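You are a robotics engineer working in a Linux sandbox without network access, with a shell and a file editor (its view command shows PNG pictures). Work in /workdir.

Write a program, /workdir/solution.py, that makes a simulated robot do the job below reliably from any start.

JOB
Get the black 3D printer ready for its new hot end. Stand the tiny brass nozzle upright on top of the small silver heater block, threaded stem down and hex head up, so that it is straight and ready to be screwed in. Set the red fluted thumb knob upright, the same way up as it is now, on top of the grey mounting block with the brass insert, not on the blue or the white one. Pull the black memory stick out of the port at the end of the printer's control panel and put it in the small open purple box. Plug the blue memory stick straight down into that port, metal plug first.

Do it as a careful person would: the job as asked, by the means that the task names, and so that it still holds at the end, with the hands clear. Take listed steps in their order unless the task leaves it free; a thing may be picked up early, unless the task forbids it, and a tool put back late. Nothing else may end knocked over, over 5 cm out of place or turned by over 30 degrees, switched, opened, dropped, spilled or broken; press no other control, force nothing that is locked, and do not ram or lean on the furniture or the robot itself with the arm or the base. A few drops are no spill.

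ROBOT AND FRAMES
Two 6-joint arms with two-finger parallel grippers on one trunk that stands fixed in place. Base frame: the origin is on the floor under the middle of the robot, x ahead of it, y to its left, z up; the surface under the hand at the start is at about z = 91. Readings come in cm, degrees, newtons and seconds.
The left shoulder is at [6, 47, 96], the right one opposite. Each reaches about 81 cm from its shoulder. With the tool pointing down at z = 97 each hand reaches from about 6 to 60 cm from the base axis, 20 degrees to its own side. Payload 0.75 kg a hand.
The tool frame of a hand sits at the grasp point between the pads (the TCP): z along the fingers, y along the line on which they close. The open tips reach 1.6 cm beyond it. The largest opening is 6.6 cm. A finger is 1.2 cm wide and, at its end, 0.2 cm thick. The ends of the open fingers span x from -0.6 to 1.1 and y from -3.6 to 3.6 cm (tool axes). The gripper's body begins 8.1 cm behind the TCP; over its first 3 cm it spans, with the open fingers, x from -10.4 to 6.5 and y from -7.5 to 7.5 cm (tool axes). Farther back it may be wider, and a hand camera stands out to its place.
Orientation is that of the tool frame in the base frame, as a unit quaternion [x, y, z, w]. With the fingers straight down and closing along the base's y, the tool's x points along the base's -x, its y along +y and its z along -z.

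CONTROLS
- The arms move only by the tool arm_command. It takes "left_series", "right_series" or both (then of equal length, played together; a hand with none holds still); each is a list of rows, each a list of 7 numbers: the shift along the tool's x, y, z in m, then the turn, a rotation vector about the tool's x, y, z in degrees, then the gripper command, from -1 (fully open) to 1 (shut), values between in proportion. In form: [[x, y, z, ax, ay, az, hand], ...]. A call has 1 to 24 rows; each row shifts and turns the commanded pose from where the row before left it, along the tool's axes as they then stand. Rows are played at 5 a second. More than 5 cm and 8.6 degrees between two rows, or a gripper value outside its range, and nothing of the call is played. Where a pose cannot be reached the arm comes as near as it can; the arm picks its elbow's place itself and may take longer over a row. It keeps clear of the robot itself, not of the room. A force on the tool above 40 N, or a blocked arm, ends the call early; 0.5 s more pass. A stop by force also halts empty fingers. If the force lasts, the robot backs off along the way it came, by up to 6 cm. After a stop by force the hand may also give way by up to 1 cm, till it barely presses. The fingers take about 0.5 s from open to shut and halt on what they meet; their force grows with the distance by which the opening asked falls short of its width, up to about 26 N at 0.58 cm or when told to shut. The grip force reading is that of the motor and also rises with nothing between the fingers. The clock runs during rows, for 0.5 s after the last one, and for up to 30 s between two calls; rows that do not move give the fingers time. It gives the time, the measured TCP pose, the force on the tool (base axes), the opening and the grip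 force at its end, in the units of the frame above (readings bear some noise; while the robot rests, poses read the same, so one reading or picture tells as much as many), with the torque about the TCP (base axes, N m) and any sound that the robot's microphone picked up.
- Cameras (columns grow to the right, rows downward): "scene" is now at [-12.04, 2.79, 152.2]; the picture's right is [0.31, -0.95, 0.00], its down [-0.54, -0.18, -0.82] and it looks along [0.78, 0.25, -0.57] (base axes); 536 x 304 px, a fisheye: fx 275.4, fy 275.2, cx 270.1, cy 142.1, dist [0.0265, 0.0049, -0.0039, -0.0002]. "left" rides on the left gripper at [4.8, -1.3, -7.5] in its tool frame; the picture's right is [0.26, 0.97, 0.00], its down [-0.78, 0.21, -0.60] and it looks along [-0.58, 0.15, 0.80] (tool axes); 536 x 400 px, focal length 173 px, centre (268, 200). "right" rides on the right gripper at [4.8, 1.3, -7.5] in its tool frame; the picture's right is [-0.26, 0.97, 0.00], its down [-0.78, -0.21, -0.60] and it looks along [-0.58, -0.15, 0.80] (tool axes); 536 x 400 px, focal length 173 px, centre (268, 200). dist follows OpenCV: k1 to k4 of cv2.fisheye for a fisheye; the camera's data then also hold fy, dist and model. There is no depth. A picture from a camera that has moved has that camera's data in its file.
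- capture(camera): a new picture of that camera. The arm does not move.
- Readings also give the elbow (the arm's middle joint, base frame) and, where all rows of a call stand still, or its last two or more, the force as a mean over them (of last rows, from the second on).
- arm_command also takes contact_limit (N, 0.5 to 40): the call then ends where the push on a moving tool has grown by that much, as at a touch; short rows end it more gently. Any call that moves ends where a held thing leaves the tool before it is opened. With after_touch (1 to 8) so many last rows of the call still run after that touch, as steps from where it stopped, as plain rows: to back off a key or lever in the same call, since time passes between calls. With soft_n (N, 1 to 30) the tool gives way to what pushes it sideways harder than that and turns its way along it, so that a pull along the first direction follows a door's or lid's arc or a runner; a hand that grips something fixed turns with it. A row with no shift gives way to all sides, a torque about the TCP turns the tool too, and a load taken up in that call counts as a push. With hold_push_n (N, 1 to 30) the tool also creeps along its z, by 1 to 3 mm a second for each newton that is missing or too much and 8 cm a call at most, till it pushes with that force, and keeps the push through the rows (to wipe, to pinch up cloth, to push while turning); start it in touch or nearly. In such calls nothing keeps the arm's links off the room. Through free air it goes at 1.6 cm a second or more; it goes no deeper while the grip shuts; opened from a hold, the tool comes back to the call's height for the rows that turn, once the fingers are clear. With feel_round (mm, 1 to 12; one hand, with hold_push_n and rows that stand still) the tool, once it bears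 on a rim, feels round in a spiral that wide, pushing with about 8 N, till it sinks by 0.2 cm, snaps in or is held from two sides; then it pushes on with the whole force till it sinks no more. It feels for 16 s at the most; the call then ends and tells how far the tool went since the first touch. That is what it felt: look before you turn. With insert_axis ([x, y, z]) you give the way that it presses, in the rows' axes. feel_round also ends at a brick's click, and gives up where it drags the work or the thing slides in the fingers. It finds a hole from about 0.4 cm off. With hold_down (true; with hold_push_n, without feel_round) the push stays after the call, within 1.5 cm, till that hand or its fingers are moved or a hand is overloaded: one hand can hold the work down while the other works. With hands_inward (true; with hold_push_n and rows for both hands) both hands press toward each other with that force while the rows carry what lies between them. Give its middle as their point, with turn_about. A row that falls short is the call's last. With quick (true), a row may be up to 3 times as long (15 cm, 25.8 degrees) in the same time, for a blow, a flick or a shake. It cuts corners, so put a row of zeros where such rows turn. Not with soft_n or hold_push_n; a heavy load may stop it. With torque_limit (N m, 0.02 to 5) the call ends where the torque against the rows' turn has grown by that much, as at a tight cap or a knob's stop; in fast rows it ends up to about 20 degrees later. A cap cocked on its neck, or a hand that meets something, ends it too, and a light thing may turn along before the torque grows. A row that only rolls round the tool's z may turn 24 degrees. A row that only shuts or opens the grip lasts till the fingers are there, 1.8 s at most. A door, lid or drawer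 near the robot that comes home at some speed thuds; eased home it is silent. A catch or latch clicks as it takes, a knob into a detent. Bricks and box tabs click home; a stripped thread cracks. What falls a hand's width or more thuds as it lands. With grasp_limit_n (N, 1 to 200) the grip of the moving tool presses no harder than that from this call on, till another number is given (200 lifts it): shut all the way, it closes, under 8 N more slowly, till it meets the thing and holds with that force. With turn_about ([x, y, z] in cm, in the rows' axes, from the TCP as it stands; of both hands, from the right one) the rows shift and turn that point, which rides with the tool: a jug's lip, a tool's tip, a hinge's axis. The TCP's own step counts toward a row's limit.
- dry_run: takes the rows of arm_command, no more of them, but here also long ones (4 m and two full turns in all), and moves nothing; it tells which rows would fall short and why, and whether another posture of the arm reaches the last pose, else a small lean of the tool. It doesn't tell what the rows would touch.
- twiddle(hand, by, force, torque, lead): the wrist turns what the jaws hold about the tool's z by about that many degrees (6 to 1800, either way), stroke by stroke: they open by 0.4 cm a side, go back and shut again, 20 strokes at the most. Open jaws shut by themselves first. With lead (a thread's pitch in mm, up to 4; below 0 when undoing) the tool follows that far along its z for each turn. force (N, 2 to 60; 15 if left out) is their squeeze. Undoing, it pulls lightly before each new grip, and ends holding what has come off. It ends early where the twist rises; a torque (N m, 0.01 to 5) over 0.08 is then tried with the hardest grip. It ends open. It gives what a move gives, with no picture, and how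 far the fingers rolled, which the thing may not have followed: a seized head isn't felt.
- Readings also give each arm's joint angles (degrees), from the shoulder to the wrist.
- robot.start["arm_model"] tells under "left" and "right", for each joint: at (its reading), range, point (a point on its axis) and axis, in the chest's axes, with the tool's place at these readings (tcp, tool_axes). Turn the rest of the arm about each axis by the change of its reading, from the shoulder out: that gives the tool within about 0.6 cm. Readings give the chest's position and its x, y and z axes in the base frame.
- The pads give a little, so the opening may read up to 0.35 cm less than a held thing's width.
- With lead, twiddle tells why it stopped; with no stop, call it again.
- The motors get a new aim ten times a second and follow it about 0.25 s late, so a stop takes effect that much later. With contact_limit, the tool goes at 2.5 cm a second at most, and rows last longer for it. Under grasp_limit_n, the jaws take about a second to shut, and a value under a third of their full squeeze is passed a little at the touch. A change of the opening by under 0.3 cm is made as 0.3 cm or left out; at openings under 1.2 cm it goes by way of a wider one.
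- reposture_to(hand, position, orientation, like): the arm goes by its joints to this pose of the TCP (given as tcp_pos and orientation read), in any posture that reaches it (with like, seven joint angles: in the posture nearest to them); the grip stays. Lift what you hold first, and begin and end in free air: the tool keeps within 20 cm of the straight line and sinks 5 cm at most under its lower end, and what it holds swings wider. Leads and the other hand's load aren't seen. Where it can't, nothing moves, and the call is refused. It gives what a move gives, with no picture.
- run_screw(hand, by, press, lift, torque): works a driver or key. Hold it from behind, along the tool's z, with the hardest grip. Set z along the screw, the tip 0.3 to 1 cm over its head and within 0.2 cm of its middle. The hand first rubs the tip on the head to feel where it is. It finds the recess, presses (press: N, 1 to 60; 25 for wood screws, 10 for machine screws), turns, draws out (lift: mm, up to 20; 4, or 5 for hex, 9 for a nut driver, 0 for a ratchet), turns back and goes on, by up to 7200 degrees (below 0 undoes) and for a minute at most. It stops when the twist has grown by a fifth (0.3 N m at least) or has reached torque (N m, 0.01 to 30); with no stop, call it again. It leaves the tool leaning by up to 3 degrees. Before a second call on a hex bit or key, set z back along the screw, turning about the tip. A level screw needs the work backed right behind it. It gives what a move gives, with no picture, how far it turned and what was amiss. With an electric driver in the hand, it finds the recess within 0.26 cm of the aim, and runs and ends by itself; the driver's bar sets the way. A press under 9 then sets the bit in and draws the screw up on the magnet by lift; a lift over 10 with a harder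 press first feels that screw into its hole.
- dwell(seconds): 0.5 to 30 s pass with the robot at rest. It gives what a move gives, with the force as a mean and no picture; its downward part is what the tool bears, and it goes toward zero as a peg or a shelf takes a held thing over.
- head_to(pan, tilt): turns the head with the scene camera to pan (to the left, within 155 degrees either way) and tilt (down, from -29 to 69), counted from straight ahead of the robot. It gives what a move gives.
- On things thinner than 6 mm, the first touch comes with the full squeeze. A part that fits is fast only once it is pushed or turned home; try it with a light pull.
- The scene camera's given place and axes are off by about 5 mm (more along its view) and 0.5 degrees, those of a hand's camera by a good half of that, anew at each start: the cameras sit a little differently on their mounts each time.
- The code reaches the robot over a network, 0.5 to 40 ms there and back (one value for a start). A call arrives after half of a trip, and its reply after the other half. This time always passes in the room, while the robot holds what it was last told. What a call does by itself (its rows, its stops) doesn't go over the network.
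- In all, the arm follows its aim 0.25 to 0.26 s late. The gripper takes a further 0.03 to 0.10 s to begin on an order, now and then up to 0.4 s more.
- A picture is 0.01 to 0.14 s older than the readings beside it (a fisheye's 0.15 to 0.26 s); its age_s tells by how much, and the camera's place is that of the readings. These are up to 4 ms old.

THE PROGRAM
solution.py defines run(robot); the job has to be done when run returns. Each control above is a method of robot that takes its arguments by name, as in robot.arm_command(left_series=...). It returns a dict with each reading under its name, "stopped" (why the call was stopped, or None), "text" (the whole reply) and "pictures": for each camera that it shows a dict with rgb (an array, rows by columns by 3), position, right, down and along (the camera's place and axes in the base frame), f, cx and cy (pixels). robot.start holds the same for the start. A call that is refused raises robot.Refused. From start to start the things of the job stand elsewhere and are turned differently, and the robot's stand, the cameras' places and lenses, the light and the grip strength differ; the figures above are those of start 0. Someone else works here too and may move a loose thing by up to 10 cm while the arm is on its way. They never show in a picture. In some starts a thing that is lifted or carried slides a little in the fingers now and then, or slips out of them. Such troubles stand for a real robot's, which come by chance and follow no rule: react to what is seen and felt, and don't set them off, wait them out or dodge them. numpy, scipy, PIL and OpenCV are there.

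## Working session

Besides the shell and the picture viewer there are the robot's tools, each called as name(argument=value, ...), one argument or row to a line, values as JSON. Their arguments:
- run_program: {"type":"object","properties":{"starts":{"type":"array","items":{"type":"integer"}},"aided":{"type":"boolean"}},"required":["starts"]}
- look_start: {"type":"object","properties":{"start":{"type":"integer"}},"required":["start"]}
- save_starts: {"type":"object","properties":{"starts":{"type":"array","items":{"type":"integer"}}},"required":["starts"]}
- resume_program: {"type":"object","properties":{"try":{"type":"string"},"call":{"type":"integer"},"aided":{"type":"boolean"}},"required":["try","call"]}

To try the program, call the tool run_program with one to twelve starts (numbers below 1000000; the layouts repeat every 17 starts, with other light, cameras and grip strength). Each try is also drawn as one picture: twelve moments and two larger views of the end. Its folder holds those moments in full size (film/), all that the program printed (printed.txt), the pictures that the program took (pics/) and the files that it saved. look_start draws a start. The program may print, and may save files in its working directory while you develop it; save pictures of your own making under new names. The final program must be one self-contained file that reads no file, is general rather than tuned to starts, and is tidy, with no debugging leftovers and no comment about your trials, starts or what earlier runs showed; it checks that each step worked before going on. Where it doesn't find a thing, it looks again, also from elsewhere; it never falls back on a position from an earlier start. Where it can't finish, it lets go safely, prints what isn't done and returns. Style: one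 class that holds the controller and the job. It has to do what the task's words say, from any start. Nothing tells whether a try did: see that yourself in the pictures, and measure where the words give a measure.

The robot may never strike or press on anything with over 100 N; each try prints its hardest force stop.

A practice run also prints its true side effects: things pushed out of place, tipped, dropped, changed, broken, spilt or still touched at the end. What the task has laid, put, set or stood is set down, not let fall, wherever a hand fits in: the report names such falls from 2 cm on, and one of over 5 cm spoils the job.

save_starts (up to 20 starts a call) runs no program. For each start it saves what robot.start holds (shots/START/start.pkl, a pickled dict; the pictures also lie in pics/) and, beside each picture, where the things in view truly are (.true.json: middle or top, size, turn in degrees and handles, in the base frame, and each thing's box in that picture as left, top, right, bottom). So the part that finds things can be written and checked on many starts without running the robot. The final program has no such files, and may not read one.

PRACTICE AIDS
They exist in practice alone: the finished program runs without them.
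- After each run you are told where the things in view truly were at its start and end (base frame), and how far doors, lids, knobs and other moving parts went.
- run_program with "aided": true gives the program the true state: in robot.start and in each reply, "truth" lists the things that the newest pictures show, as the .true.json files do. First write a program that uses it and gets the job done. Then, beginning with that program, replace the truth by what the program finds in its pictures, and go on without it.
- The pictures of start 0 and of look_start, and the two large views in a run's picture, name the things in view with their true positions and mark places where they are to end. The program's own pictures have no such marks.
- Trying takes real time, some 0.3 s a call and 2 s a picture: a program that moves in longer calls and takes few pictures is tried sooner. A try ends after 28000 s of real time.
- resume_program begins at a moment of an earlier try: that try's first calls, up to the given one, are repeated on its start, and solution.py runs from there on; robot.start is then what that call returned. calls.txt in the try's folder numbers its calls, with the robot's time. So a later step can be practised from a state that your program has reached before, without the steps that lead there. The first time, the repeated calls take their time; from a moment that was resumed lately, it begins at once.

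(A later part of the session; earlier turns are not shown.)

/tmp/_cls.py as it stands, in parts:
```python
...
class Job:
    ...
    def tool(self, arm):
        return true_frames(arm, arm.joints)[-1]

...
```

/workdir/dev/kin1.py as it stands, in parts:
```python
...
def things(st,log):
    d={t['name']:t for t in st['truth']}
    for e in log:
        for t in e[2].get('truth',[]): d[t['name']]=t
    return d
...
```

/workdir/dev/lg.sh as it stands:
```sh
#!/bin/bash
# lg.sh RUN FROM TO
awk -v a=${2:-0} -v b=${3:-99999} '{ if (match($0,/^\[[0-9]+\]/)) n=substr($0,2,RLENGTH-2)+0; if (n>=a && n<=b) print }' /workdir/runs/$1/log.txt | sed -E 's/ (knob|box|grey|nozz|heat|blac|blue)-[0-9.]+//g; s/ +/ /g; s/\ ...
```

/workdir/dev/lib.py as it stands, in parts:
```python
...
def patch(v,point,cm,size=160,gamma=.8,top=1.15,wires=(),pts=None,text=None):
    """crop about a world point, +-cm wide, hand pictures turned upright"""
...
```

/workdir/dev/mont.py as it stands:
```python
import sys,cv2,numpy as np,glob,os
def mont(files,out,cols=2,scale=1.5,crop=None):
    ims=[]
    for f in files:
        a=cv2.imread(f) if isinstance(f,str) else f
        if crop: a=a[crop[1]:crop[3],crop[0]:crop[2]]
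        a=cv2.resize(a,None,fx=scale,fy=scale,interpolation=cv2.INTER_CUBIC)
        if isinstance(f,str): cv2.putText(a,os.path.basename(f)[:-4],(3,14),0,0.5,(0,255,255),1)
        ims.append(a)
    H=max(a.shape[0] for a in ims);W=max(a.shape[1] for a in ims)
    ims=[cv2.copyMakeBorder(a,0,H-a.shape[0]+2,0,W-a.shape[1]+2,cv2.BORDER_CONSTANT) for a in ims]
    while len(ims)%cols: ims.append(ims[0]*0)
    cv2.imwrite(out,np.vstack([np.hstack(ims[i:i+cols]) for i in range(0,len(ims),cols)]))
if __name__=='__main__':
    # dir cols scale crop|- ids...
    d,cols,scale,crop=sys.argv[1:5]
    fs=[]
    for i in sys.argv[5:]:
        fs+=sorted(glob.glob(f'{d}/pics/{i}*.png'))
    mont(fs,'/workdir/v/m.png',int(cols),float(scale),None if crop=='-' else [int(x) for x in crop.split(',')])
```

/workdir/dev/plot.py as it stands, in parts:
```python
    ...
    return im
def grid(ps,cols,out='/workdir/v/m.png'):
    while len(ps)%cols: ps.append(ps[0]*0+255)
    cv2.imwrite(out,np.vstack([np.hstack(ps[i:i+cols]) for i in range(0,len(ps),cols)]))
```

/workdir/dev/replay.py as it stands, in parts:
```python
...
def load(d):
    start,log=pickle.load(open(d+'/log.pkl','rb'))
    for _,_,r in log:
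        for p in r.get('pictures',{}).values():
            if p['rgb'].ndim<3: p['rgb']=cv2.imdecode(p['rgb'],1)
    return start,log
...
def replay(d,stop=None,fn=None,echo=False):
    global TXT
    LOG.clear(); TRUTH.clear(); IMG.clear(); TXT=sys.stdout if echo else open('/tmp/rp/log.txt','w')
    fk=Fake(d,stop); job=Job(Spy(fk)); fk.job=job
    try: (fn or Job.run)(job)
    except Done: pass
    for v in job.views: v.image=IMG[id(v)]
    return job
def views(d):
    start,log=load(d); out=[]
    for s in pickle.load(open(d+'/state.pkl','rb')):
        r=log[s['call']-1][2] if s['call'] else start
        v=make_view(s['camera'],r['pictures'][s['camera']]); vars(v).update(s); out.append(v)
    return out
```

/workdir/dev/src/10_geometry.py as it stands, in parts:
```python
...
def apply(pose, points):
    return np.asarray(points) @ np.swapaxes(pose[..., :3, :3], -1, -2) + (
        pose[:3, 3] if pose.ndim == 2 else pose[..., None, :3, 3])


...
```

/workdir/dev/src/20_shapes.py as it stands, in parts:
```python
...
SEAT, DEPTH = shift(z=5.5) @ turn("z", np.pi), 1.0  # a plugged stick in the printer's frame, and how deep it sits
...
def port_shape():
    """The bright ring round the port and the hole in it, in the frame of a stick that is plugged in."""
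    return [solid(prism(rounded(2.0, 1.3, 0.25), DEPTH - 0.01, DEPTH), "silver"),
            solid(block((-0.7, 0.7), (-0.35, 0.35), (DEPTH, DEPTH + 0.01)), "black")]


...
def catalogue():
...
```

```bash
cd /workdir; dev/lg.sh 012_start5 123 205
```

```text
[123] ==== insert
[126] load None slid [0. 0. 0. -0. -0. -0.] err [0.36 -0.13 0.23] tilt 1.0 1
[126] view right prin*0.82[0.5 -0.04] knob*0.91[0.57 -0.09 -0.09] grey*0.81[0.52 -0.08 0.01] nozz*0.87[0.43 -0.17 0.06] heat*0.77[0.55 -0.13 0.03]
[128] load sup 0.50 strain 7 slid [0.17 0.01 0.06 0.06 1.33 -0.04] err [0.35 -0.12 0.14] tilt 1.9 2
[128] view right prin-0.82 knob*0.91[0.57 -0.09 -0.09] grey*0.81[0.52 -0.08 0.01]
[128] port (array([0.37, -0.1 , 0.02]), array([-0.11, -0.04, 0.]))
[133] settled [0.16 0.06 -0.7 -0.11 0.85 0.07] tip [51.26 -34.78 101.55] F [-2.7 -1.6 2.1] w 0.78
[134] sank 0.79 of 1.30 tip [51.47 -34.73 100.76] F [-5.3 -0.2 2.9] w 0.78 None
[135] load sup 0.55 strain 1 slid [0.05 0.04 -0.01 -0.22 0.59 0.09] err [0.28 -0.08 0.12] tilt 0.4 1
[135] view right prin-0.82 knob*0.91[0.56 -0.1 -0.08] grey*0.81[0.52 -0.07 0.01]
[135] ==== pull
[136] sank 0.01 of -0.80 tip [51.44 -34.72 100.76] F [13.9 3.5 -1.5] w 0.78 None
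[137] sank -1.23 of -0.80 tip [51.29 -34.72 101.98] F [18.7 5.6 5.8] w 0.78 None
[138] sank -0.77 of -0.80 tip [51.1 -34.74 102.75] F [5.5 0.6 -3.3] w 0.78 None
[141] load sup 0.53 strain 0 slid [0.01 -0. 0. -0.1 -0.02 0.03] err [0.23 -0.07 0.11] tilt 0.3 1
[141] view right prin*0.82[0.5 -0.04] knob*0.91[0.56 -0.1 -0.07] grey*0.81[0.52 -0.07 0.01] nozz*0.87[0.43 -0.17 0.05] heat*0.77[0.55 -0.13 0.03]
[143] load None slid [0. 0. 0. -0. 0. -0.] err [0.31 -0.07 0.14] tilt 3.3 4
[143] view right prin-0.82 knob*0.91[0.56 -0.1 -0.08] grey*0.81[0.52 -0.07 0.] heat*0.77[0.55 -0.13 0.03]
[143] port (array([0.36, -0.1 , 0.02]), array([-0.11, -0.04, 0.]))
[147] settled [0.06 0.03 -0.82 0.15 1.3 -0.43] tip [51.44 -34.78 101.68] F [-1.1 0. 2.5] w 0.78
[148] sank 0.72 of 1.42 tip [51.62 -34.76 100.96] F [2.1 0.2 10.3] w 0.78 None
[149] load None slid [0. 0. 0. -0. 0. -0.] err [0.33 -0.13 0.11] tilt 0.9 2
[149] view right prin-0.82 knob*0.91[0.56 -0.1 -0.07] grey*0.81[0.52 -0.08 0.]
[149] ==== pull
[150] sank -0.24 of -0.80 tip [51.54 -34.83 101.2] F [11.6 2.8 -1.7] w 0.78 None
[151] sank -0.72 of -0.80 tip [51.33 -34.91 101.92] F [10.3 2.4 -0.8] w 0.78 None
[152] sank -0.76 of -0.80 tip [51.26 -35. 102.68] F [8.1 2.1 -2.6] w 0.78 None
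[155] load sup 0.51 strain 0 slid [-0.02 0.01 0.01 -0.05 -0.29 0.03] err [0.28 -0.06 0.1] tilt 0.6 1
[155] view right prin*0.84[0.5 -0.05] knob*0.91[0.57 -0.11 -0.07] grey*0.81[0.53 -0.08 0.] nozz*0.79[2.04 0.28 -1.71] heat*0.77[0.56 -0.14 0.04]
[157] load None slid [0. 0. 0. -0. -0. -0.] err [0.26 -0.05 0.12] tilt 3.5 4
[157] view right prin-0.84 knob*0.91[0.57 -0.1 -0.08] grey*0.81[0.53 -0.08 0.] heat*0.77[0.56 -0.14 0.04]
[157] port (array([0.37, -0.11, 0.01]), array([-0.11, -0.04, 0.]))
[159] settled [0.13 0.03 -0.81 -0.45 1. -0.23] tip [51.26 -34.77 101.67] F [-1.1 0.8 3.3] w 0.78
[160] sank 1.01 of 1.41 tip [51.33 -34.75 100.66] F [-6.2 -1.7 2.4] w 0.78 None
[161] load sup 0.51 strain 2 slid [0.07 -0.02 -0.04 -0.09 0.99 0.] err [0.3 -0.14 0.14] tilt 1.1 0
[161] view right prin-0.84 knob*0.91[0.57 -0.11 -0.08] grey*0.81[0.53 -0.08 0.]
[161] ==== pull
[162] sank 0.00 of -0.80 tip [51.3 -34.77 100.66] F [13.1 5.8 -4.6] w 0.78 None
[163] sank -0.95 of -0.80 tip [51.06 -34.94 101.6] F [5. 1.1 -5.9] w 0.78 None
[164] sank -1.04 of -0.80 tip [51. -34.91 102.64] F [11.6 2.3 0.6] w 0.78 None
[167] load None slid [0. 0. 0. 0. 0. -0.] err [0.23 -0.14 0.23] tilt 0.3 2
[167] view right prin*0.84[0.5 -0.06] knob*0.91[0.57 -0.11 -0.07] grey*0.81[0.53 -0.08 0.] heat*0.77[0.56 -0.14 0.04]
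[169] load None slid [0. 0. 0. 0. 0. -0.] err [0.29 -0.09 0.24] tilt 3.6 5
[169] view right prin-0.84 knob*0.91[0.57 -0.11 -0.07] grey*0.81[0.53 -0.08 0.] heat*0.77[0.57 -0.14 0.04]
[169] port (array([0.39, -0.12, 0.01]), array([-0.09, -0.06, 0.]))
[173] settled [0.08 -0. -0.69 0.16 1.28 0.13] tip [51.51 -34.77 101.53] F [-10.9 -3.8 -4.5] w 0.78
[174] sank 0.46 of 1.29 tip [51.59 -34.63 101.07] F [-11.2 -2.5 5.2] w 0.78 None
[175] load sup 0.54 strain 1 slid [0.07 -0.02 0.01 0.07 0.57 -0.07] err [0.24 -0.13 0.21] tilt 0.4 2
[175] view right prin-0.84 knob*0.91[0.57 -0.11 -0.07] grey*0.81[0.53 -0.08 0.]
[175] ==== pull
[176] sank -0.05 of -0.80 tip [51.57 -34.68 101.12] F [8.5 2.7 -3.] w 0.78 None
[177] sank -0.96 of -0.80 tip [51.48 -34.73 102.08] F [17.2 6. 4.3] w 0.78 None
[178] sank -0.53 of -0.80 tip [51.41 -34.75 102.61] F [5.5 2.3 -4.] w 0.78 None
[181] load None slid [0. 0. 0. 0. 0. 0.] err [0.23 -0.11 0.18] tilt 0.3 2
[181] view right prin*0.85[0.51 -0.06] knob*0.91[0.57 -0.11 -0.07] grey*0.81[0.54 -0.08 0.] heat*0.77[0.57 -0.14 0.04]
[183] load None slid [0. 0. 0. 0. 0. 0.] err [0.19 -0.14 0.2] tilt 3.5 5
[183] view right prin-0.85 knob*0.91[0.57 -0.11 -0.07] grey*0.81[0.54 -0.08 0.] heat*0.77[0.57 -0.14 0.04]
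[183] port (array([0.39, -0.13, 0.01]), array([-0.09, -0.06, 0.]))
[188] settled [0.16 0.06 -0.83 -0.36 0.46 0.03] tip [51.24 -34.77 101.7] F [-4.6 -1.4 0.9] w 0.78
[189] sank 0.62 of 1.43 tip [51.48 -34.69 101.08] F [-14.2 -4.2 5.9] w 0.78 None
[190] load sup 0.54 strain 1 slid [0.03 0.02 -0.01 -0.23 0.42 0.07] err [0.22 -0.07 0.22] tilt 0.5 2
[190] view right prin-0.85 knob*0.91[0.57 -0.11 -0.07] grey*0.81[0.54 -0.08 0.]
[190] ==== pull
[191] sank -0.23 of -0.80 tip [51.37 -34.7 101.31] F [18.3 6.3 6.1] w 0.78 None
[192] sank -0.58 of -0.80 tip [51.23 -34.73 101.88] F [13.1 2.6 1.7] w 0.78 None
[193] sank -0.66 of -0.80 tip [51.15 -34.74 102.54] F [10.4 3.7 1.] w 0.78 None
[196] load None slid [0. 0. 0. 0. 0. 0.] err [0.14 -0.08 0.21] tilt 0.4 3
[196] view right prin*0.85[0.51 -0.06] knob*0.91[0.57 -0.11 -0.07] grey*0.81[0.54 -0.08 0.] heat*0.77[0.57 -0.14 0.04]
[198] load None slid [0. 0. 0. 0. 0. 0.] err [0.2 -0.11 0.18] tilt 3.4 5
[198] view right prin-0.85 knob*0.91[0.58 -0.11 -0.06] grey*0.81[0.54 -0.08 0.] heat*0.77[0.58 -0.14 0.04]
[198] port (array([0.39, -0.14, 0.01]), array([-0.1 , -0.08, 0.]))
[200] settled [0.11 -0.05 -0.9 -0.23 1.08 0.23] tip [51.29 -34.67 101.77] F [4.8 1.4 3.5] w 0.78
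[201] sank 1.04 of 1.50 tip [51.3 -34.67 100.73] F [-2.7 -0.9 8.2] w 0.78 None
[202] load None slid [0. 0. 0. 0. 0. 0.] err [0.24 -0.17 0.28] tilt 0.2 2
[202] view right prin-0.85 knob*0.91[0.58 -0.12 -0.06] grey*0.81[0.54 -0.08 0.]
[202] ==== pull
[203] sank 0.00 of -0.80 tip [51.22 -34.65 100.74] F [10. 0. -3.8] w 0.78 None
[204] sank -0.99 of -0.80 tip [51.1 -34.7 101.73] F [13.2 2.7 1.] w 0.78 None
[205] sank -0.73 of -0.80 tip [50.97 -34.73 102.46] F [6.6 2.8 -3.3] w 0.78 None
```

```bash
cd /workdir; cat dev/src/20_shapes.py
```

```text
# ---------------------------------------------------------------- what things look like


def paint(mix, hue=(0, 180), saturation=(0.28, 1), value=(0.2, 9), inset=0.0, signed=True):
    """A colour: its range, the mix of channels that is higher on it than on its ground, whether
    that can be relied on, and how far inside (px) its edges show."""
    return dict(mix=np.array(mix, float), hue=hue, saturation=saturation, value=value, inset=inset, signed=signed)


PAINTS = {
    "red": paint((1, -0.7, -0.5), (357, 15), inset=0.28),
    "blue": paint((-1, 0, 0.9), (222, 16), inset=0.58),
    "purple": paint((0, -1.2, 0.9), (265, 22), value=(0.1, 9), inset=0.3),
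    "brass": paint((0.6, 0.4, -1.1), (43, 17), (0.2, 1), inset=0.2),
    "held brass": paint((0.15, 0.05, -0.9), (43, 180), (0, 1), (0, 9), inset=0.1),
    "orange": paint((1, 0, -1), (20, 12)),
    "green": paint((-1, 1.5, -0.5), (130, 30), (0.2, 1)),
    "cyan": paint((-1, 0, 1), (202, 18), (0.15, 1)),
    "grey": paint((-0.4, -0.4, -0.4), saturation=(0, 0.25), value=(0.3, 0.84), inset=0.12),
    "black": paint((-0.33, -0.33, -0.33), saturation=(0, 1), value=(0, 0.4), inset=0.12),
    "silver": paint((0.33, 0.33, 0.33), saturation=(0, 0.35), value=(0.36, 9), inset=-0.1),
    "bench": paint((0.33, 0.33, 0.33), saturation=(0, 0.18), value=(0.7, 9)),
    "steel": paint((0.5, 0.5, 0.5), saturation=(0, 0.25), value=(0.3, 9), signed=False),
}

BENCH = 91.0
SEAT, DEPTH = shift(z=5.5) @ turn("z", np.pi), 1.0  # a plugged stick in the printer's frame, and how deep it sits
STANDS = {"nozzle": ("heater", 1.05), "knob": ("grey block", 2.0)}  # what is to stand on what, and how high


def knob_shape():
    plate = prism([(2 * a - 0.17 * s * b, 2 * b + 0.17 * s * a) for a, b in polygon(1, 4) for s in (1, -1)], 0, 1.12)
    return [solid(plate, "red"), solid(apply(turn("z", np.pi / 4), plate), "red"),
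            solid(prism(polygon(0.9), 1.12, 1.96), "red")]


def nozzle_shape(colour):
    head = np.vstack([prism(polygon(0.46, 6), 1.14, 1.55), prism(polygon(0.08, 6), 1.55, 1.98)])
    return [solid(prism(polygon(0.29, 12), 0, 1.14), colour), solid(head, colour)]


def stick_shape(colour):
    """Upright, with the end of its plug at the origin."""
    half = np.array((0.89, 0.45, 2.0))
    body = np.vstack([block(*np.outer(half - 0.19 * (1 - axis), (-1, 1))) for axis in (X, Y, Z)])
    return [solid(body + 3.2 * Z, colour), solid(block((-0.6, 0.6), (-0.225, 0.225), (0, 1.2)), "steel")]


def heater_shape():
    return [solid(block((-0.98, 0.98), (-0.98, 0.98), (0, 1.0)), "steel")] + [
        solid(prism(polygon(0.3, 10) + middle, 1.08, 1.1), "steel") for middle in ((-0.4, 0), (0.5, 0.5))]


def mount_shape():
    return [solid(np.vstack([prism(rounded(4.2, 3.0, 0.41), 0, 1), prism(rounded(4.41, 3.21, 0.52), 0.11, 1.74),
                             prism(rounded(3.97, 2.77, 0.3), 1, 1.96)]), "grey")]


def box_shape():
    return [solid(prism(rounded(7.22, 5.18, 0.49), 0, 2.56), "purple")]


def box_walls():
    return [solid(block((-3.6, 3.6), (side * 2.32, side * 2.6), (0, 2.56))) for side in (1, -1)] + [
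        solid(block((side * 3.33, side * 3.61), (-2.6, 2.6), (0, 2.56))) for side in (1, -1)]


def printer_shape():
    """With the bench under its port at the origin, and the panel running along x."""
    panel = [(x, y, z) for x in (3.9, 34.1) for y, z in ((5.9, 0.4), (-1.5, 6.75), (-1.5, 0.4))]
    parts = [block((-0.95, 0.95), (-0.6, 0.6), (5.5, 6.4)), block((-2.5, 2.5), (-1.5, 1.4), (2, 5.5)), panel,
             block((-6, 36), (-57, -1.5), (2, 6)), block((-0.5, 30.5), (-44, -12.5), (6, 10)),
             block((-10, 40), (-38, -24), (28, 37)), block((-7, 37), (-38, -32), (60, 64))]
    for x in (-6.8, 36.8):
        parts += [block((x - 1, x + 1), (-5.2, -2.4), (4, 7.5)), block((0.9 * x - 0.9, 0.9 * x + 3.9), (-6.6, -1.8), (0, 2)),
                  np.vstack([block((x - 0.6, x + 0.6), (y - 0.7, y + 0.7), [z]) for y, z in ((-3.9, 7), (-34, 59.5))]),
                  block((0.9 * x + 0.2, 0.9 * x + 2.8), (-37, -32), (6, 62))]
    return [solid(points) for points in parts]


def marks_shape():
    """The number plate and the buttons on the printer's panel."""
    marks = (((6, -0.1, 5.25), block((-1.13, 1.13), (-1.13, 1.13), (-0.01, 0)), "cyan"),
             ((7.5, 3.4, 3.27), prism(polygon(0.78), -0.27, 0), "orange"),
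             ((11.5, 2.61, 3.9), prism(polygon(0.75), -0.27, 0), "green"),
             ((31.9, 3.09, 3.45), prism(polygon(0.89), -0.27, 0), "red"))
    return [solid(apply(shift(*place) @ turn("x", -40 * DEG), points), colour) for place, points, colour in marks]


def port_shape():
    """The bright ring round the port and the hole in it, in the frame of a stick that is plugged in."""
    return [solid(prism(rounded(2.0, 1.3, 0.25), DEPTH - 0.01, DEPTH), "silver"),
            solid(block((-0.7, 0.7), (-0.35, 0.35), (DEPTH, DEPTH + 0.01)), "black")]


@functools.lru_cache(maxsize=64)
def fingers_shape(width):
    """Both fingers, their ends first, in the tool frame."""
    neck = np.array([(-1.4, 0.36, -2), (1.77, 0.36, -2), (-1.4, 1.68, -2), (1.6, 1.68, -2)])
    end = np.vstack([block((-0.13, 0.85), (0.02, 0.16), [1.6]), neck])
    root = np.vstack([neck, block((-2.0, 2.3), (0.5, 2.3), [-3.6]),
                      block((-2.1, 3.0), (0.6, 2.4), (-5, -6.5)), block((-2.2, 2.2), (0.7, 2.4), [-8.1])])
    return [solid((points + (0, width / 2, 0)) * (1, side, 1), colour)
            for points, colour in ((end, "black"), (root, None)) for side in (1, -1)]


def palm_shape(hand):
    """Rail, motor, camera and bracket, in the tool frame."""
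    side = -1.3 if hand == "left" else 1.3
    return [solid(block((-2.3, 2.3), (-7.5, 7.5), (-11.2, -8.1))),
            solid(block((-3, 3), (-3.4, 3.4), (-20, -11))),
            solid(block((-10.4, -2), (-2.7, 2.7), (-14.5, -9.6))),
            solid(block((2, 6.5), (side - 1.2, side + 1.2), (-9.8, -7.4)))]


def kind(shape, rests, centre, reach):
    """What a thing looks like, the poses in which it may lie, its middle and its half size."""
    poses = []
    for tilt, yaws in rests:
        pose = tilt @ shift(*-np.array(centre, float))
        pose[2, 3] -= min(apply(pose, part.points)[:, 2].min() for part in shape)
        poses.append(turn("z", np.array(yaws) * DEG) @ pose)
    return SimpleNamespace(shape=shape, rests=poses, centre=np.array(centre, float), reach=reach)


def catalogue():
    level, flat, round_trip = np.eye(4), turn("x", 90 * DEG), range(0, 360, 15)
    lying = [(flat, round_trip), (turn("y", 90 * DEG), round_trip)]
    things = {
        "printer": kind(marks_shape(), [], (7.5, 3.4, 3.27), 0.7),
        "knob": kind(knob_shape(), [(level, (0, 15, 30)), (flat @ flat, (0, 15, 30))], (0, 0, 0.8), 1.7),
        "box": kind(box_shape(), [(level, range(0, 180, 12))], (0, 0, 1.5), 3.0),
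        "blue stick": kind(stick_shape("blue"), lying, (0, 0, 3.2), 1.2),
        "grey block": kind(mount_shape(), [(level, range(0, 180, 12))], (0, 0, 1.0), 1.8),
        "nozzle": kind(nozzle_shape("brass"), [(level, (0, 30)), (turn("x", 86 * DEG), round_trip)], (0, 0, 1.05), 0.5),
        "heater": kind(heater_shape(), [(level, round_trip)], (0, 0, 0.6), 1.1),
        "black stick": kind(stick_shape("black"), lying, (0, 0, 3.2), 1.2)}
    things["printer"].rests = [turn("z", np.arange(-40, 41, 5) * DEG) @ shift(-7.5, -3.4)]
    for name, thing in things.items():
        thing.name, thing.spot, thing.merit, thing.seen = name, None, 0.0, None
        thing.last_place, thing.tumbled, thing.refuted, thing.failed_grips = None, False, [], []
        thing.body, thing.held_shape = [solid(np.vstack([part.points for part in thing.shape]))], thing.shape
    things["nozzle"].held_shape = nozzle_shape("held brass")
    things["printer"].body, things["box"].body = printer_shape(), box_walls()
    return things
```

```bash
cd /workdir; cat dev/replay.py dev/lib.py; ls runs/012_start5/pics | sed -n 30,50p
```

```text
# exec(open('/workdir/dev/replay.py').read()); job = replay(rundir, stop_view=None)
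exec(open('/workdir/dev/lib.py').read())
_cwd=os.getcwd(); os.makedirs('/tmp/rp',exist_ok=True); os.chdir('/tmp/rp')
exec(open('/workdir/dev/debug.py').read().replace('#HOOKS',open('/workdir/dev/hooks.py').read() if os.path.exists('/workdir/dev/hooks.py') else ''))
os.chdir(_cwd)
class Done(BaseException): pass
def load(d):
    start,log=pickle.load(open(d+'/log.pkl','rb'))
    for _,_,r in log:
        for p in r.get('pictures',{}).values():
            if p['rgb'].ndim<3: p['rgb']=cv2.imdecode(p['rgb'],1)
    return start,log
class Fake:
    class Refused(Exception): pass
    def __init__(s,d,stop=None):
        s.start,s.log=load(d); s.i=0; s.last=s.start; s.stop=stop; s.job=None
    def __getattr__(s,n):
        def f(**k):
            if s.i>=len(s.log) or (s.stop is not None and s.i>=s.stop): raise Done()
            if n=='capture':
                while s.log[s.i][0]!='capture':
                    s.last=s.log[s.i][2]; s.job.note(s.last); s.i+=1
                    if s.i>=len(s.log): raise Done()
                if s.log[s.i][1]!=k: print('replay diverged at',s.i); raise Done()
            elif s.log[s.i][0]=='capture': return s.last
            r=s.log[s.i][2]; s.i+=1
            if n!='capture': s.last=r
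            return r
        return f
IMG={}
def _keep(s,v,*a): IMG[id(v)]=v.image; v.call=len(LOG)
wrap('study',_keep)
def replay(d,stop=None,fn=None,echo=False):
    global TXT
    LOG.clear(); TRUTH.clear(); IMG.clear(); TXT=sys.stdout if echo else open('/tmp/rp/log.txt','w')
    fk=Fake(d,stop); job=Job(Spy(fk)); fk.job=job
    try: (fn or Job.run)(job)
    except Done: pass
    for v in job.views: v.image=IMG[id(v)]
    return job
def views(d):
    start,log=load(d); out=[]
    for s in pickle.load(open(d+'/state.pkl','rb')):
        r=log[s['call']-1][2] if s['call'] else start
        v=make_view(s['camera'],r['pictures'][s['camera']]); vars(v).update(s); out.append(v)
    return out
import glob,os,pickle,sys,json,time
for _f in sorted(glob.glob('/workdir/dev/src/*.py')):
    if os.path.basename(_f)<'50': exec(compile(open(_f).read(),_f,'exec'))
_cls=[f for f in sorted(glob.glob('/workdir/dev/src/*.py')) if os.path.basename(f)>='50']
if _cls:
    open('/tmp/_cls.py','w').write(''.join(open(f).read() for f in _cls)); exec(compile(open('/tmp/_cls.py').read(),'/tmp/_cls.py','exec'))
np.set_printoptions(linewidth=200,suppress=True,precision=2)
sys.path.insert(0,'/workdir/dev')
from mont import mont
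def tool(r,h): return frame(Rotation.from_quat(r[h+'_orientation']).as_matrix(),r[h+'_tcp_pos'])
def canvas(v,k=2.,gamma=.7,top=1.15):
    return cv2.resize(((np.clip(v.image/top,0,1))**gamma*255).astype(np.uint8)[:,:,::-1],None,fx=k,fy=k,interpolation=cv2.INTER_CUBIC)
def wire(b,v,shape,pose,k,col=(0,255,0),org=(0,0)):
    eye=apply(invert(pose),v.pose[:3,3])
    for p in shape:
        f=(p.planes@np.r_[eye,1]>0)[p.faces]; sharp=np.prod(p.planes[p.faces,:3],1).sum(1)<.75
        for e in p.points[p.ends[(f[:,0]!=f[:,1])|(f.all(1)&sharp)]]:
            s=apply(pose,np.linspace(e[0],e[1],12)); s=s[(s-v.pose[:3,3])@v.pose[:3,2]>.5]
            if len(s)>1:
                u=np.clip((project(v,s)-org+.5)*k-.5,-2e4,2e4); cv2.polylines(b,[(u*16).astype(np.int32)],False,col,1,cv2.LINE_AA,4)
def dots(b,px,k,col=(0,0,255),org=(0,0)):
    for u in px-np.array(org): cv2.circle(b,(int((u[0]+.5)*k),int((u[1]+.5)*k)),1,col,-1)
def patch(v,point,cm,size=160,gamma=.8,top=1.15,wires=(),pts=None,text=None):
    """crop about a world point, +-cm wide, hand pictures turned upright"""
    point=np.asarray(point,float); c=project(v,point); r=cm*norm(project(v,point+v.pose[:3,0]*.1)-c)/.1; k=size/2/r; org=c-r+.5
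    M=np.array([[k,0,(.5-org[0])*k-.5],[0,k,(.5-org[1])*k-.5]])
    b=cv2.warpAffine(v.image,M,(size,size),flags=cv2.INTER_CUBIC); b=(np.clip(b/top,0,1)**gamma*255).astype(np.uint8)[:,:,::-1].copy()
    for w in wires: wire(b,v,w[0],w[1],k,w[2] if len(w)>2 else (0,255,0),org)
    if pts is not None: dots(b,pts,k,org=org)
    if v.camera!='scene' and v.pose[2,1]>0: b=b[::-1,::-1].copy()
    if text: cv2.putText(b,text,(2,11),0,.38,(255,0,255),1)
    return b
NAMES={'brass nozzle':'nozzle','heater block':'heater','red fluted knob':'knob','grey mounting block':'mount','purple project box':'box','blue memory stick':'blue','black memory stick':'black','printer one stick port':'printer'}
def truth_pose(t):
    n=NAMES[t['name']]
    if n=='printer': return shift(*t['top'][:2],BENCH)
    P=shift(*t['centre'])@turn('z',t['yaw']*DEG)
    if n=='blue' and t['tilt']>45: return shift(*t['centre'][:2],91.45)@turn('z',t['yaw']*DEG)@turn('x',np.pi/2)@shift(z=-2.6)
    P[2,3]=t['foot_top_z'][0]; return P
050_right.png
054_right.json
054_right.png
056_right.json
056_right.png
070_right.json
070_right.png
072_right.json
072_right.png
081_right.json
081_right.png
085_right.json
085_right.png
097_right.json
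097_right.png
099_right.json
099_right.png
1004_right.json
1004_right.png
1009_right.json
1009_right.png
```

```bash
cd /workdir; cat dev/src/30_vision.py
```

```text
# ---------------------------------------------------------------- vision

SURE = 0.74  # the merit from which a thing counts as found


def make_view(name, picture):
    """A picture with its colours scaled so that the bench is white, and its lens."""
    image = picture["rgb"].astype(np.float32)
    smooth = cv2.blur(image, (5, 5))
    upper = smooth[:len(smooth) * 2 // 3].reshape(-1, 3)
    level = upper.min(1)
    bench = upper[(level >= 0.8 * np.percentile(level, 97)) & (level >= 0.6 * upper.max(1))]
    white = np.median(bench, 0) if len(bench) else np.full(3, 200.0)
    axes = Rotation.from_matrix(np.transpose([picture[key] for key in ("right", "down", "along")]))
    return SimpleNamespace(
        camera=name, image=image / white.astype(np.float32), size=np.array(image.shape[1::-1]),
        read=frame(axes.as_matrix(), picture["position"]), sightings=[],
        focal=np.array([picture["f"], picture.get("fy", picture["f"])]),
        centre=np.array([picture["cx"], picture["cy"]]) - 0.5,
        fisheye=np.array(picture["dist"]) if picture.get("model") == "fisheye" else None)


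def project(view, points):
    """Pixels at which points of the base frame show."""
    points = (points - view.pose[:3, 3]) @ view.pose[:3, :3]
    flat = points[..., :2] / np.maximum(points[..., 2:], 0.05)
    if view.fisheye is not None:
        radius = np.maximum(norm(flat), 1e-9)
        angle = np.arctan(radius)
        flat = flat * (angle * np.polyval([*view.fisheye[::-1], 1], angle ** 2) / radius)[..., None]
    return flat * view.focal + view.centre


def sight_line(view, pixels):
    """Unit directions in which pixels look."""
    flat = (np.asarray(pixels, float) - view.centre) / view.focal
    if view.fisheye is not None:
        angle = radius = np.maximum(norm(flat), 1e-9)
        for _ in range(5):
            angle = radius / np.polyval([*view.fisheye[::-1], 1], angle ** 2)
        flat = flat * (np.tan(np.minimum(angle, 1.5)) / radius)[..., None]
    return unit(np.concatenate([flat, np.ones_like(flat[..., :1])], -1)) @ view.pose[:3, :3].T


def on_level(view, pixels, height):
    """Where the sight lines of pixels come down to a height."""
    rays, eye = sight_line(view, pixels), view.pose[:3, 3]
    return eye + rays * (height - eye[2]) / np.minimum(rays[..., 2:], -1e-3)


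def in_sight(view, points, screens=()):
    """Which points lie inside the picture and behind none of the screens."""
    pixels = project(view, points)
    inside = ((pixels >= 3) & (pixels <= view.size - 4)).all(-1)
    return inside & ~hidden(screens, view.pose[:3, 3], points) if len(points) else inside


def sample(image, pixels):
    grid = np.asarray(pixels, np.float32).reshape(-1, pixels.shape[-2], 2)
    values = cv2.remap(image, grid, None, cv2.INTER_LINEAR, borderMode=cv2.BORDER_REPLICATE)
    return values.reshape(pixels.shape[:-1] + image.shape[2:])


def likeness(colours, paint):
    """Which colours lie within a paint's range."""
    hue, saturation, value = np.moveaxis(cv2.cvtColor(colours, cv2.COLOR_RGB2HSV), -1, 0)
    hues, saturations, values = (np.transpose(paint[key]) for key in ("hue", "saturation", "value"))
    return ((np.abs((hue - hues[0] + 180) % 360 - 180) <= hues[1]) & (value >= values[0]) & (value <= values[1])
            & (saturation >= saturations[0]) & (saturation <= saturations[1]))


def outline(view, shape, pose, screens=(), spacing=1.5):
    """Points along the visible edges of a shape at a pose, and the share of it that is in sight.

    Each has its place on the shape, its pixel, the outward normal there, the pixel of its
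    part's middle and that part's paint.
    """
    eye, found = apply(invert(pose), view.pose[:3, 3]), []
    for part in shape:
        if part.paint is None:
            continue
        facing = (part.planes @ np.r_[eye, 1] > 0)[part.faces]
        shown = facing[:, 0] != facing[:, 1]
        if not PAINTS[part.paint]["signed"]:
            shown |= facing.all(1) & (np.prod(part.planes[part.faces, :3], 1).sum(1) < 0.5) & (len(part.planes) == 6)
        ends = part.points[part.ends[shown]]
        tips = project(view, apply(pose, ends))
        run = tips[:, 1] - tips[:, 0]
        counts = np.diff(np.round(np.r_[0, np.cumsum(np.minimum(norm(run) / spacing, 25))])).astype(int)
        edge = np.repeat(np.arange(len(ends)), counts)
        share = (np.arange(len(edge)) - (np.cumsum(counts) - counts)[edge] + 0.5) / counts[edge]
        points = ends[edge, 0] + share[:, None] * (ends[edge, 1] - ends[edge, 0])
        pixels, middle = project(view, apply(pose, points)), project(view, apply(pose, part.middle))
        normals = unit(run[edge, ::-1] * (1, -1))
        normals *= np.sign((normals * (pixels - middle)).sum(1, keepdims=True))
        keep = np.ones(len(points), bool)
        for other in shape:
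            if other is not part and len(points):
                entry = crossing(other, eye, points, 0.01)
                merges = other.paint == part.paint and PAINTS[part.paint]["signed"]
                keep &= entry == np.inf if merges else entry > 1 - 0.1 / norm(eye - part.middle)
        shared = {key: np.repeat([value], keep.sum(), 0) for key, value in {**PAINTS[part.paint], "middle": middle}.items()}
        found.append(dict(points=points[keep], pixels=pixels[keep], normals=normals[keep], **shared))
    edges = SimpleNamespace(**{key: np.concatenate([part[key] for part in found]) for key in found[0]})
    visible = in_sight(view, apply(pose, edges.points), screens)
    return select(edges, visible), visible.sum() / max(len(visible), 1)


def select(edges, keep):
    return SimpleNamespace(**{name: values[keep] for name, values in vars(edges).items()})


def trace(view, edges, reach):
    """How far outward each edge point shows in the picture (px), and how strongly."""
    steps = np.arange(-reach - 1, reach + 1.01, 0.5)
    colours = sample(view.image, edges.pixels[:, None] + steps[:, None] * edges.normals[:, None])
    profile = np.einsum("nsc,nc->ns", colours, edges.mix)
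    slope = (profile[:, :-3] - profile[:, 3:]) / 1.5
    slope = np.where(edges.signed[:, None], slope, np.abs(slope))
    steps = (steps[:-3] + steps[3:]) / 2
    best = (slope * np.exp(-0.5 * (steps / reach) ** 2)).argmax(1)
    rows = np.arange(len(best))
    for _ in range(2):
        best = np.clip(best, 1, len(steps) - 2)
        best += (slope[rows, best + 1] > slope[rows, best]).astype(int) - (slope[rows, best - 1] > slope[rows, best])
    best = np.clip(best, 1, len(steps) - 2)
    before, peak, after = (slope[rows, best + k] for k in (-1, 0, 1))
    vertex = 0.5 * (after - before) / np.maximum(2 * peak - before - after, 1e-6)
    return steps[best] + 0.5 * np.clip(vertex, -1, 1), np.where(np.abs(vertex) <= 1, peak, 0)


def misfit(view, edges, pose, tolerance):
    """Weighted misses of traced edge points, and their rates for a twist of the shape."""
    points = apply(pose, edges.points)
    pixels = project(view, points + 1e-3 * np.eye(4, 3, -1)[:, None])
    miss = ((edges.pixels - pixels[0]) * edges.normals).sum(1)
    pull = ((pixels[1:] - pixels[0]) * edges.normals).sum(2).T / 1e-3
    rows = np.c_[pull, np.cross(points, pull), miss]
    weight = edges.weight / (1 + (miss / tolerance) ** 2)
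    rows -= 0.7 * np.outer(edges.signed, (weight * edges.signed) @ rows) / ((weight @ edges.signed) + 1e-9)
    rows *= np.sqrt(weight)[:, None]
    return rows[:, :6], rows[:, 6]


def fit(view, shape, pose, spread, screens=(), reaches=(2.5, 2, 1.5)):
    """Lay a shape's outline on the picture's edges; spread is the doubt in pose (a covariance)."""
    prior, step = np.linalg.inv(spread), np.zeros(6)
    for reach in reaches:
        edges, visible = outline(view, shape, nudge(pose, step), screens)
        if len(edges.points) < 6:
            return None
        offset, strength = trace(view, edges, reach)
        edges.pixels += (offset + edges.inset)[:, None] * edges.normals
        edges.weight = np.clip(strength / 0.06 - 0.4, 0, 1) * min(1, 40 / len(offset)) / 0.5 ** 2
        for _ in range(2):
            rates, miss = misfit(view, edges, nudge(pose, step), reach / 3)
            rates = rates @ adjoint(shift(*pose[:3, 3] + step[:3]))
            step += np.linalg.solve(rates.T @ rates + prior, rates.T @ miss - prior @ step)
    pose = nudge(pose, step)
    miss = ((edges.pixels - project(view, apply(pose, edges.points))) * edges.normals).sum(1)
    support = np.mean(np.clip(strength / 0.06 - 0.4, 0, 1) * np.exp(-0.5 * (miss / 0.8) ** 2))
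    inside = likeness(sample(view.image, (0.7 * edges.pixels + 0.3 * edges.middle)[None]), vars(edges))[0]
    around = likeness(1.2 * sample(view.image, (edges.pixels + 3 * edges.normals)[None]), vars(edges))[0]
    score = support * inside.mean() * (1 - 0.7 * np.mean(around & edges.signed))
    return SimpleNamespace(pose=pose, edges=edges, visible=visible, support=support, score=score,
                           strain=step @ prior @ step, spread=np.linalg.inv(rates.T @ rates + prior))


def slide(view, edges, radius):
    """The shift (px) within a radius at which an outline lies best on edges, and how well."""
    edges = select(edges, slice(None, None, 1 + len(edges.points) // 50))
    steps = np.arange(-int(radius), int(radius) + 1.0)
    shifts = np.stack(np.meshgrid(steps, steps), -1).reshape(-1, 2)
    shifts = shifts[norm(shifts) <= radius]
    pixels = edges.pixels + shifts[:, None]
    change = sample(view.image, pixels - edges.normals) - sample(view.image, pixels + edges.normals)
    slope = (change * edges.mix).sum(2) / 2
    slope = np.where(edges.signed, slope, np.abs(slope))
    score = (slope / (np.abs(slope) + 0.08)).mean(1)
    return shifts[score.argmax()], score.max()


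def doubt(length, degrees):
    """Covariance of a pose from its deviations along and about the base's axes."""
    return np.diag(np.r_[np.broadcast_to(length, 3), np.broadcast_to(degrees, 3) * DEG] ** 2)


def scale(view, point):
    """Pixels to a cm at a point."""
    return view.focal[0] / norm(point - view.pose[:3, 3])


def blobs(view, thing, grid, allowed, count=5):
    """Points of a grid on the bench at which a patch of a thing's colour and size shows."""
    paint = PAINTS["orange" if thing.name == "printer" else thing.shape[0].paint]
    points = grid + apply(thing.rests[0][0], thing.centre)[2] * Z
    pixels = project(view, points)
    colours = sample(cv2.GaussianBlur(view.image, (0, 0), 0.5), pixels)
    plan = (likeness(colours, paint) & ((pixels >= 0) & (pixels < view.size)).all(-1)).astype(np.float32)
    cells = thing.reach / norm(grid[0, 1] - grid[0, 0])
    around = plan
    if not paint["signed"]:
        grey = np.clip(colours.mean(2) * 200, 0, 255).astype(np.uint8)
        ground = cv2.medianBlur(grey, int(5 * cells) | 1)
        around = np.clip(cv2.absdiff(grey, ground) / 16, 0, 1)
        plan = around * plan * (ground > 145) * np.where(grey > ground, 0.4, 1)
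    response = cv2.GaussianBlur(plan, (0, 0), 0.6 * cells) - cv2.GaussianBlur(around, (0, 0), 1.5 * cells)
    peaks = (response == cv2.dilate(response, np.ones((int(3 * cells) | 1,) * 2))) & (response > 0.07) & allowed
    return points[peaks][np.argsort(-response[peaks])[:count]]


def bare_bench(view, grid):
    """Which points of a grid show plain bench, with nothing else near them."""
    pixels = project(view, grid)
    colours = sample(view.image, pixels)
    grey = cv2.GaussianBlur(colours.mean(2), (0, 0), 1)
    plain = (likeness(colours, PAINTS["bench"]) & (np.abs(grey - cv2.GaussianBlur(grey, (0, 0), 4)) < 0.035)
             & ((pixels >= 0) & (pixels < view.size)).all(-1) & (scale(view, grid) > 3))
    return cv2.erode(plain.astype(np.uint8), np.ones((9, 9))) > 0


def match(view, thing, point, ground, screens):
    """The best fit of a thing that rests at the height of ground and shows about at a point.

    Unless it has tumbled, its usual way of resting is favoured.
    """
    pixel, fits = project(view, point), []
    loose = doubt((0.5, 0.5, 0.015 * norm(point - view.pose[:3, 3])), (2, 2, 8))
    for poses in thing.rests:
        height, ranked = ground + apply(poses[0], thing.centre)[2], []
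        for pose in poses:
            start = shift(*on_level(view, pixel, height)[:2], ground) @ pose
            edges, visible = outline(view, thing.shape, start, screens)
            if visible > 0.5 and len(edges.points) >= 6:
                step, score = slide(view, edges, min(1.5 + 0.45 * thing.reach * scale(view, point), 10))
                ranked.append((score, shift(*on_level(view, pixel + step, height)[:2], ground) @ pose))
        for _, pose in sorted(ranked, key=lambda entry: -entry[0])[:3]:
            found = fit(view, thing.shape, pose, loose, screens)
            if found:
                place = on_level(view, project(view, apply(found.pose, thing.centre)), height)
                found.rest = (shift(*place) @ turn("z", pose_error(pose, found.pose)[5])
                              @ shift(*-apply(pose, thing.centre)) @ pose)
                found.score *= 1 if thing.tumbled or poses is thing.rests[0] else 0.78
                fits.append(found)
    return max(fits, key=lambda found: found.score, default=None)


def merit(view, thing, found):
    """How far a fit can be trusted: the more, the nearer and the less hidden the thing."""
    return found.score * min(1, scale(view, found.pose[:3, 3]) / 8, 0.2 + found.visible) ** 0.4
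```

```bash
cd /workdir; cat > /tmp/v1.py <<'E'
exec(open('/workdir/dev/replay.py').read())
d=sys.argv[1]; vs=views(d); calls=[int(a) for a in sys.argv[2:]]
T=catalogue(); out=[]
for v in vs:
    if v.call in calls and v.load:
        P=v.tool@v.load[1]; seat=v.things['printer']@SEAT
        c=apply(P,(0,0,1.3))
        out.append(patch(v,c,3.3,330,text=str(v.call)))
        out.append(patch(v,c,3.3,330,wires=[(T['blue stick'].shape,P),(port_shape(),seat,(0,0,255))]))
rows=[np.hstack(out[i:i+4]) for i in range(0,len(out)-len(out)%4,4)]
cv2.imwrite('/workdir/v/m.png',np.vstack(rows))
E
python3 /tmp/v1.py runs/012_start5 126 128 135 149 161 175 && echo ok
```

```text
ok
```

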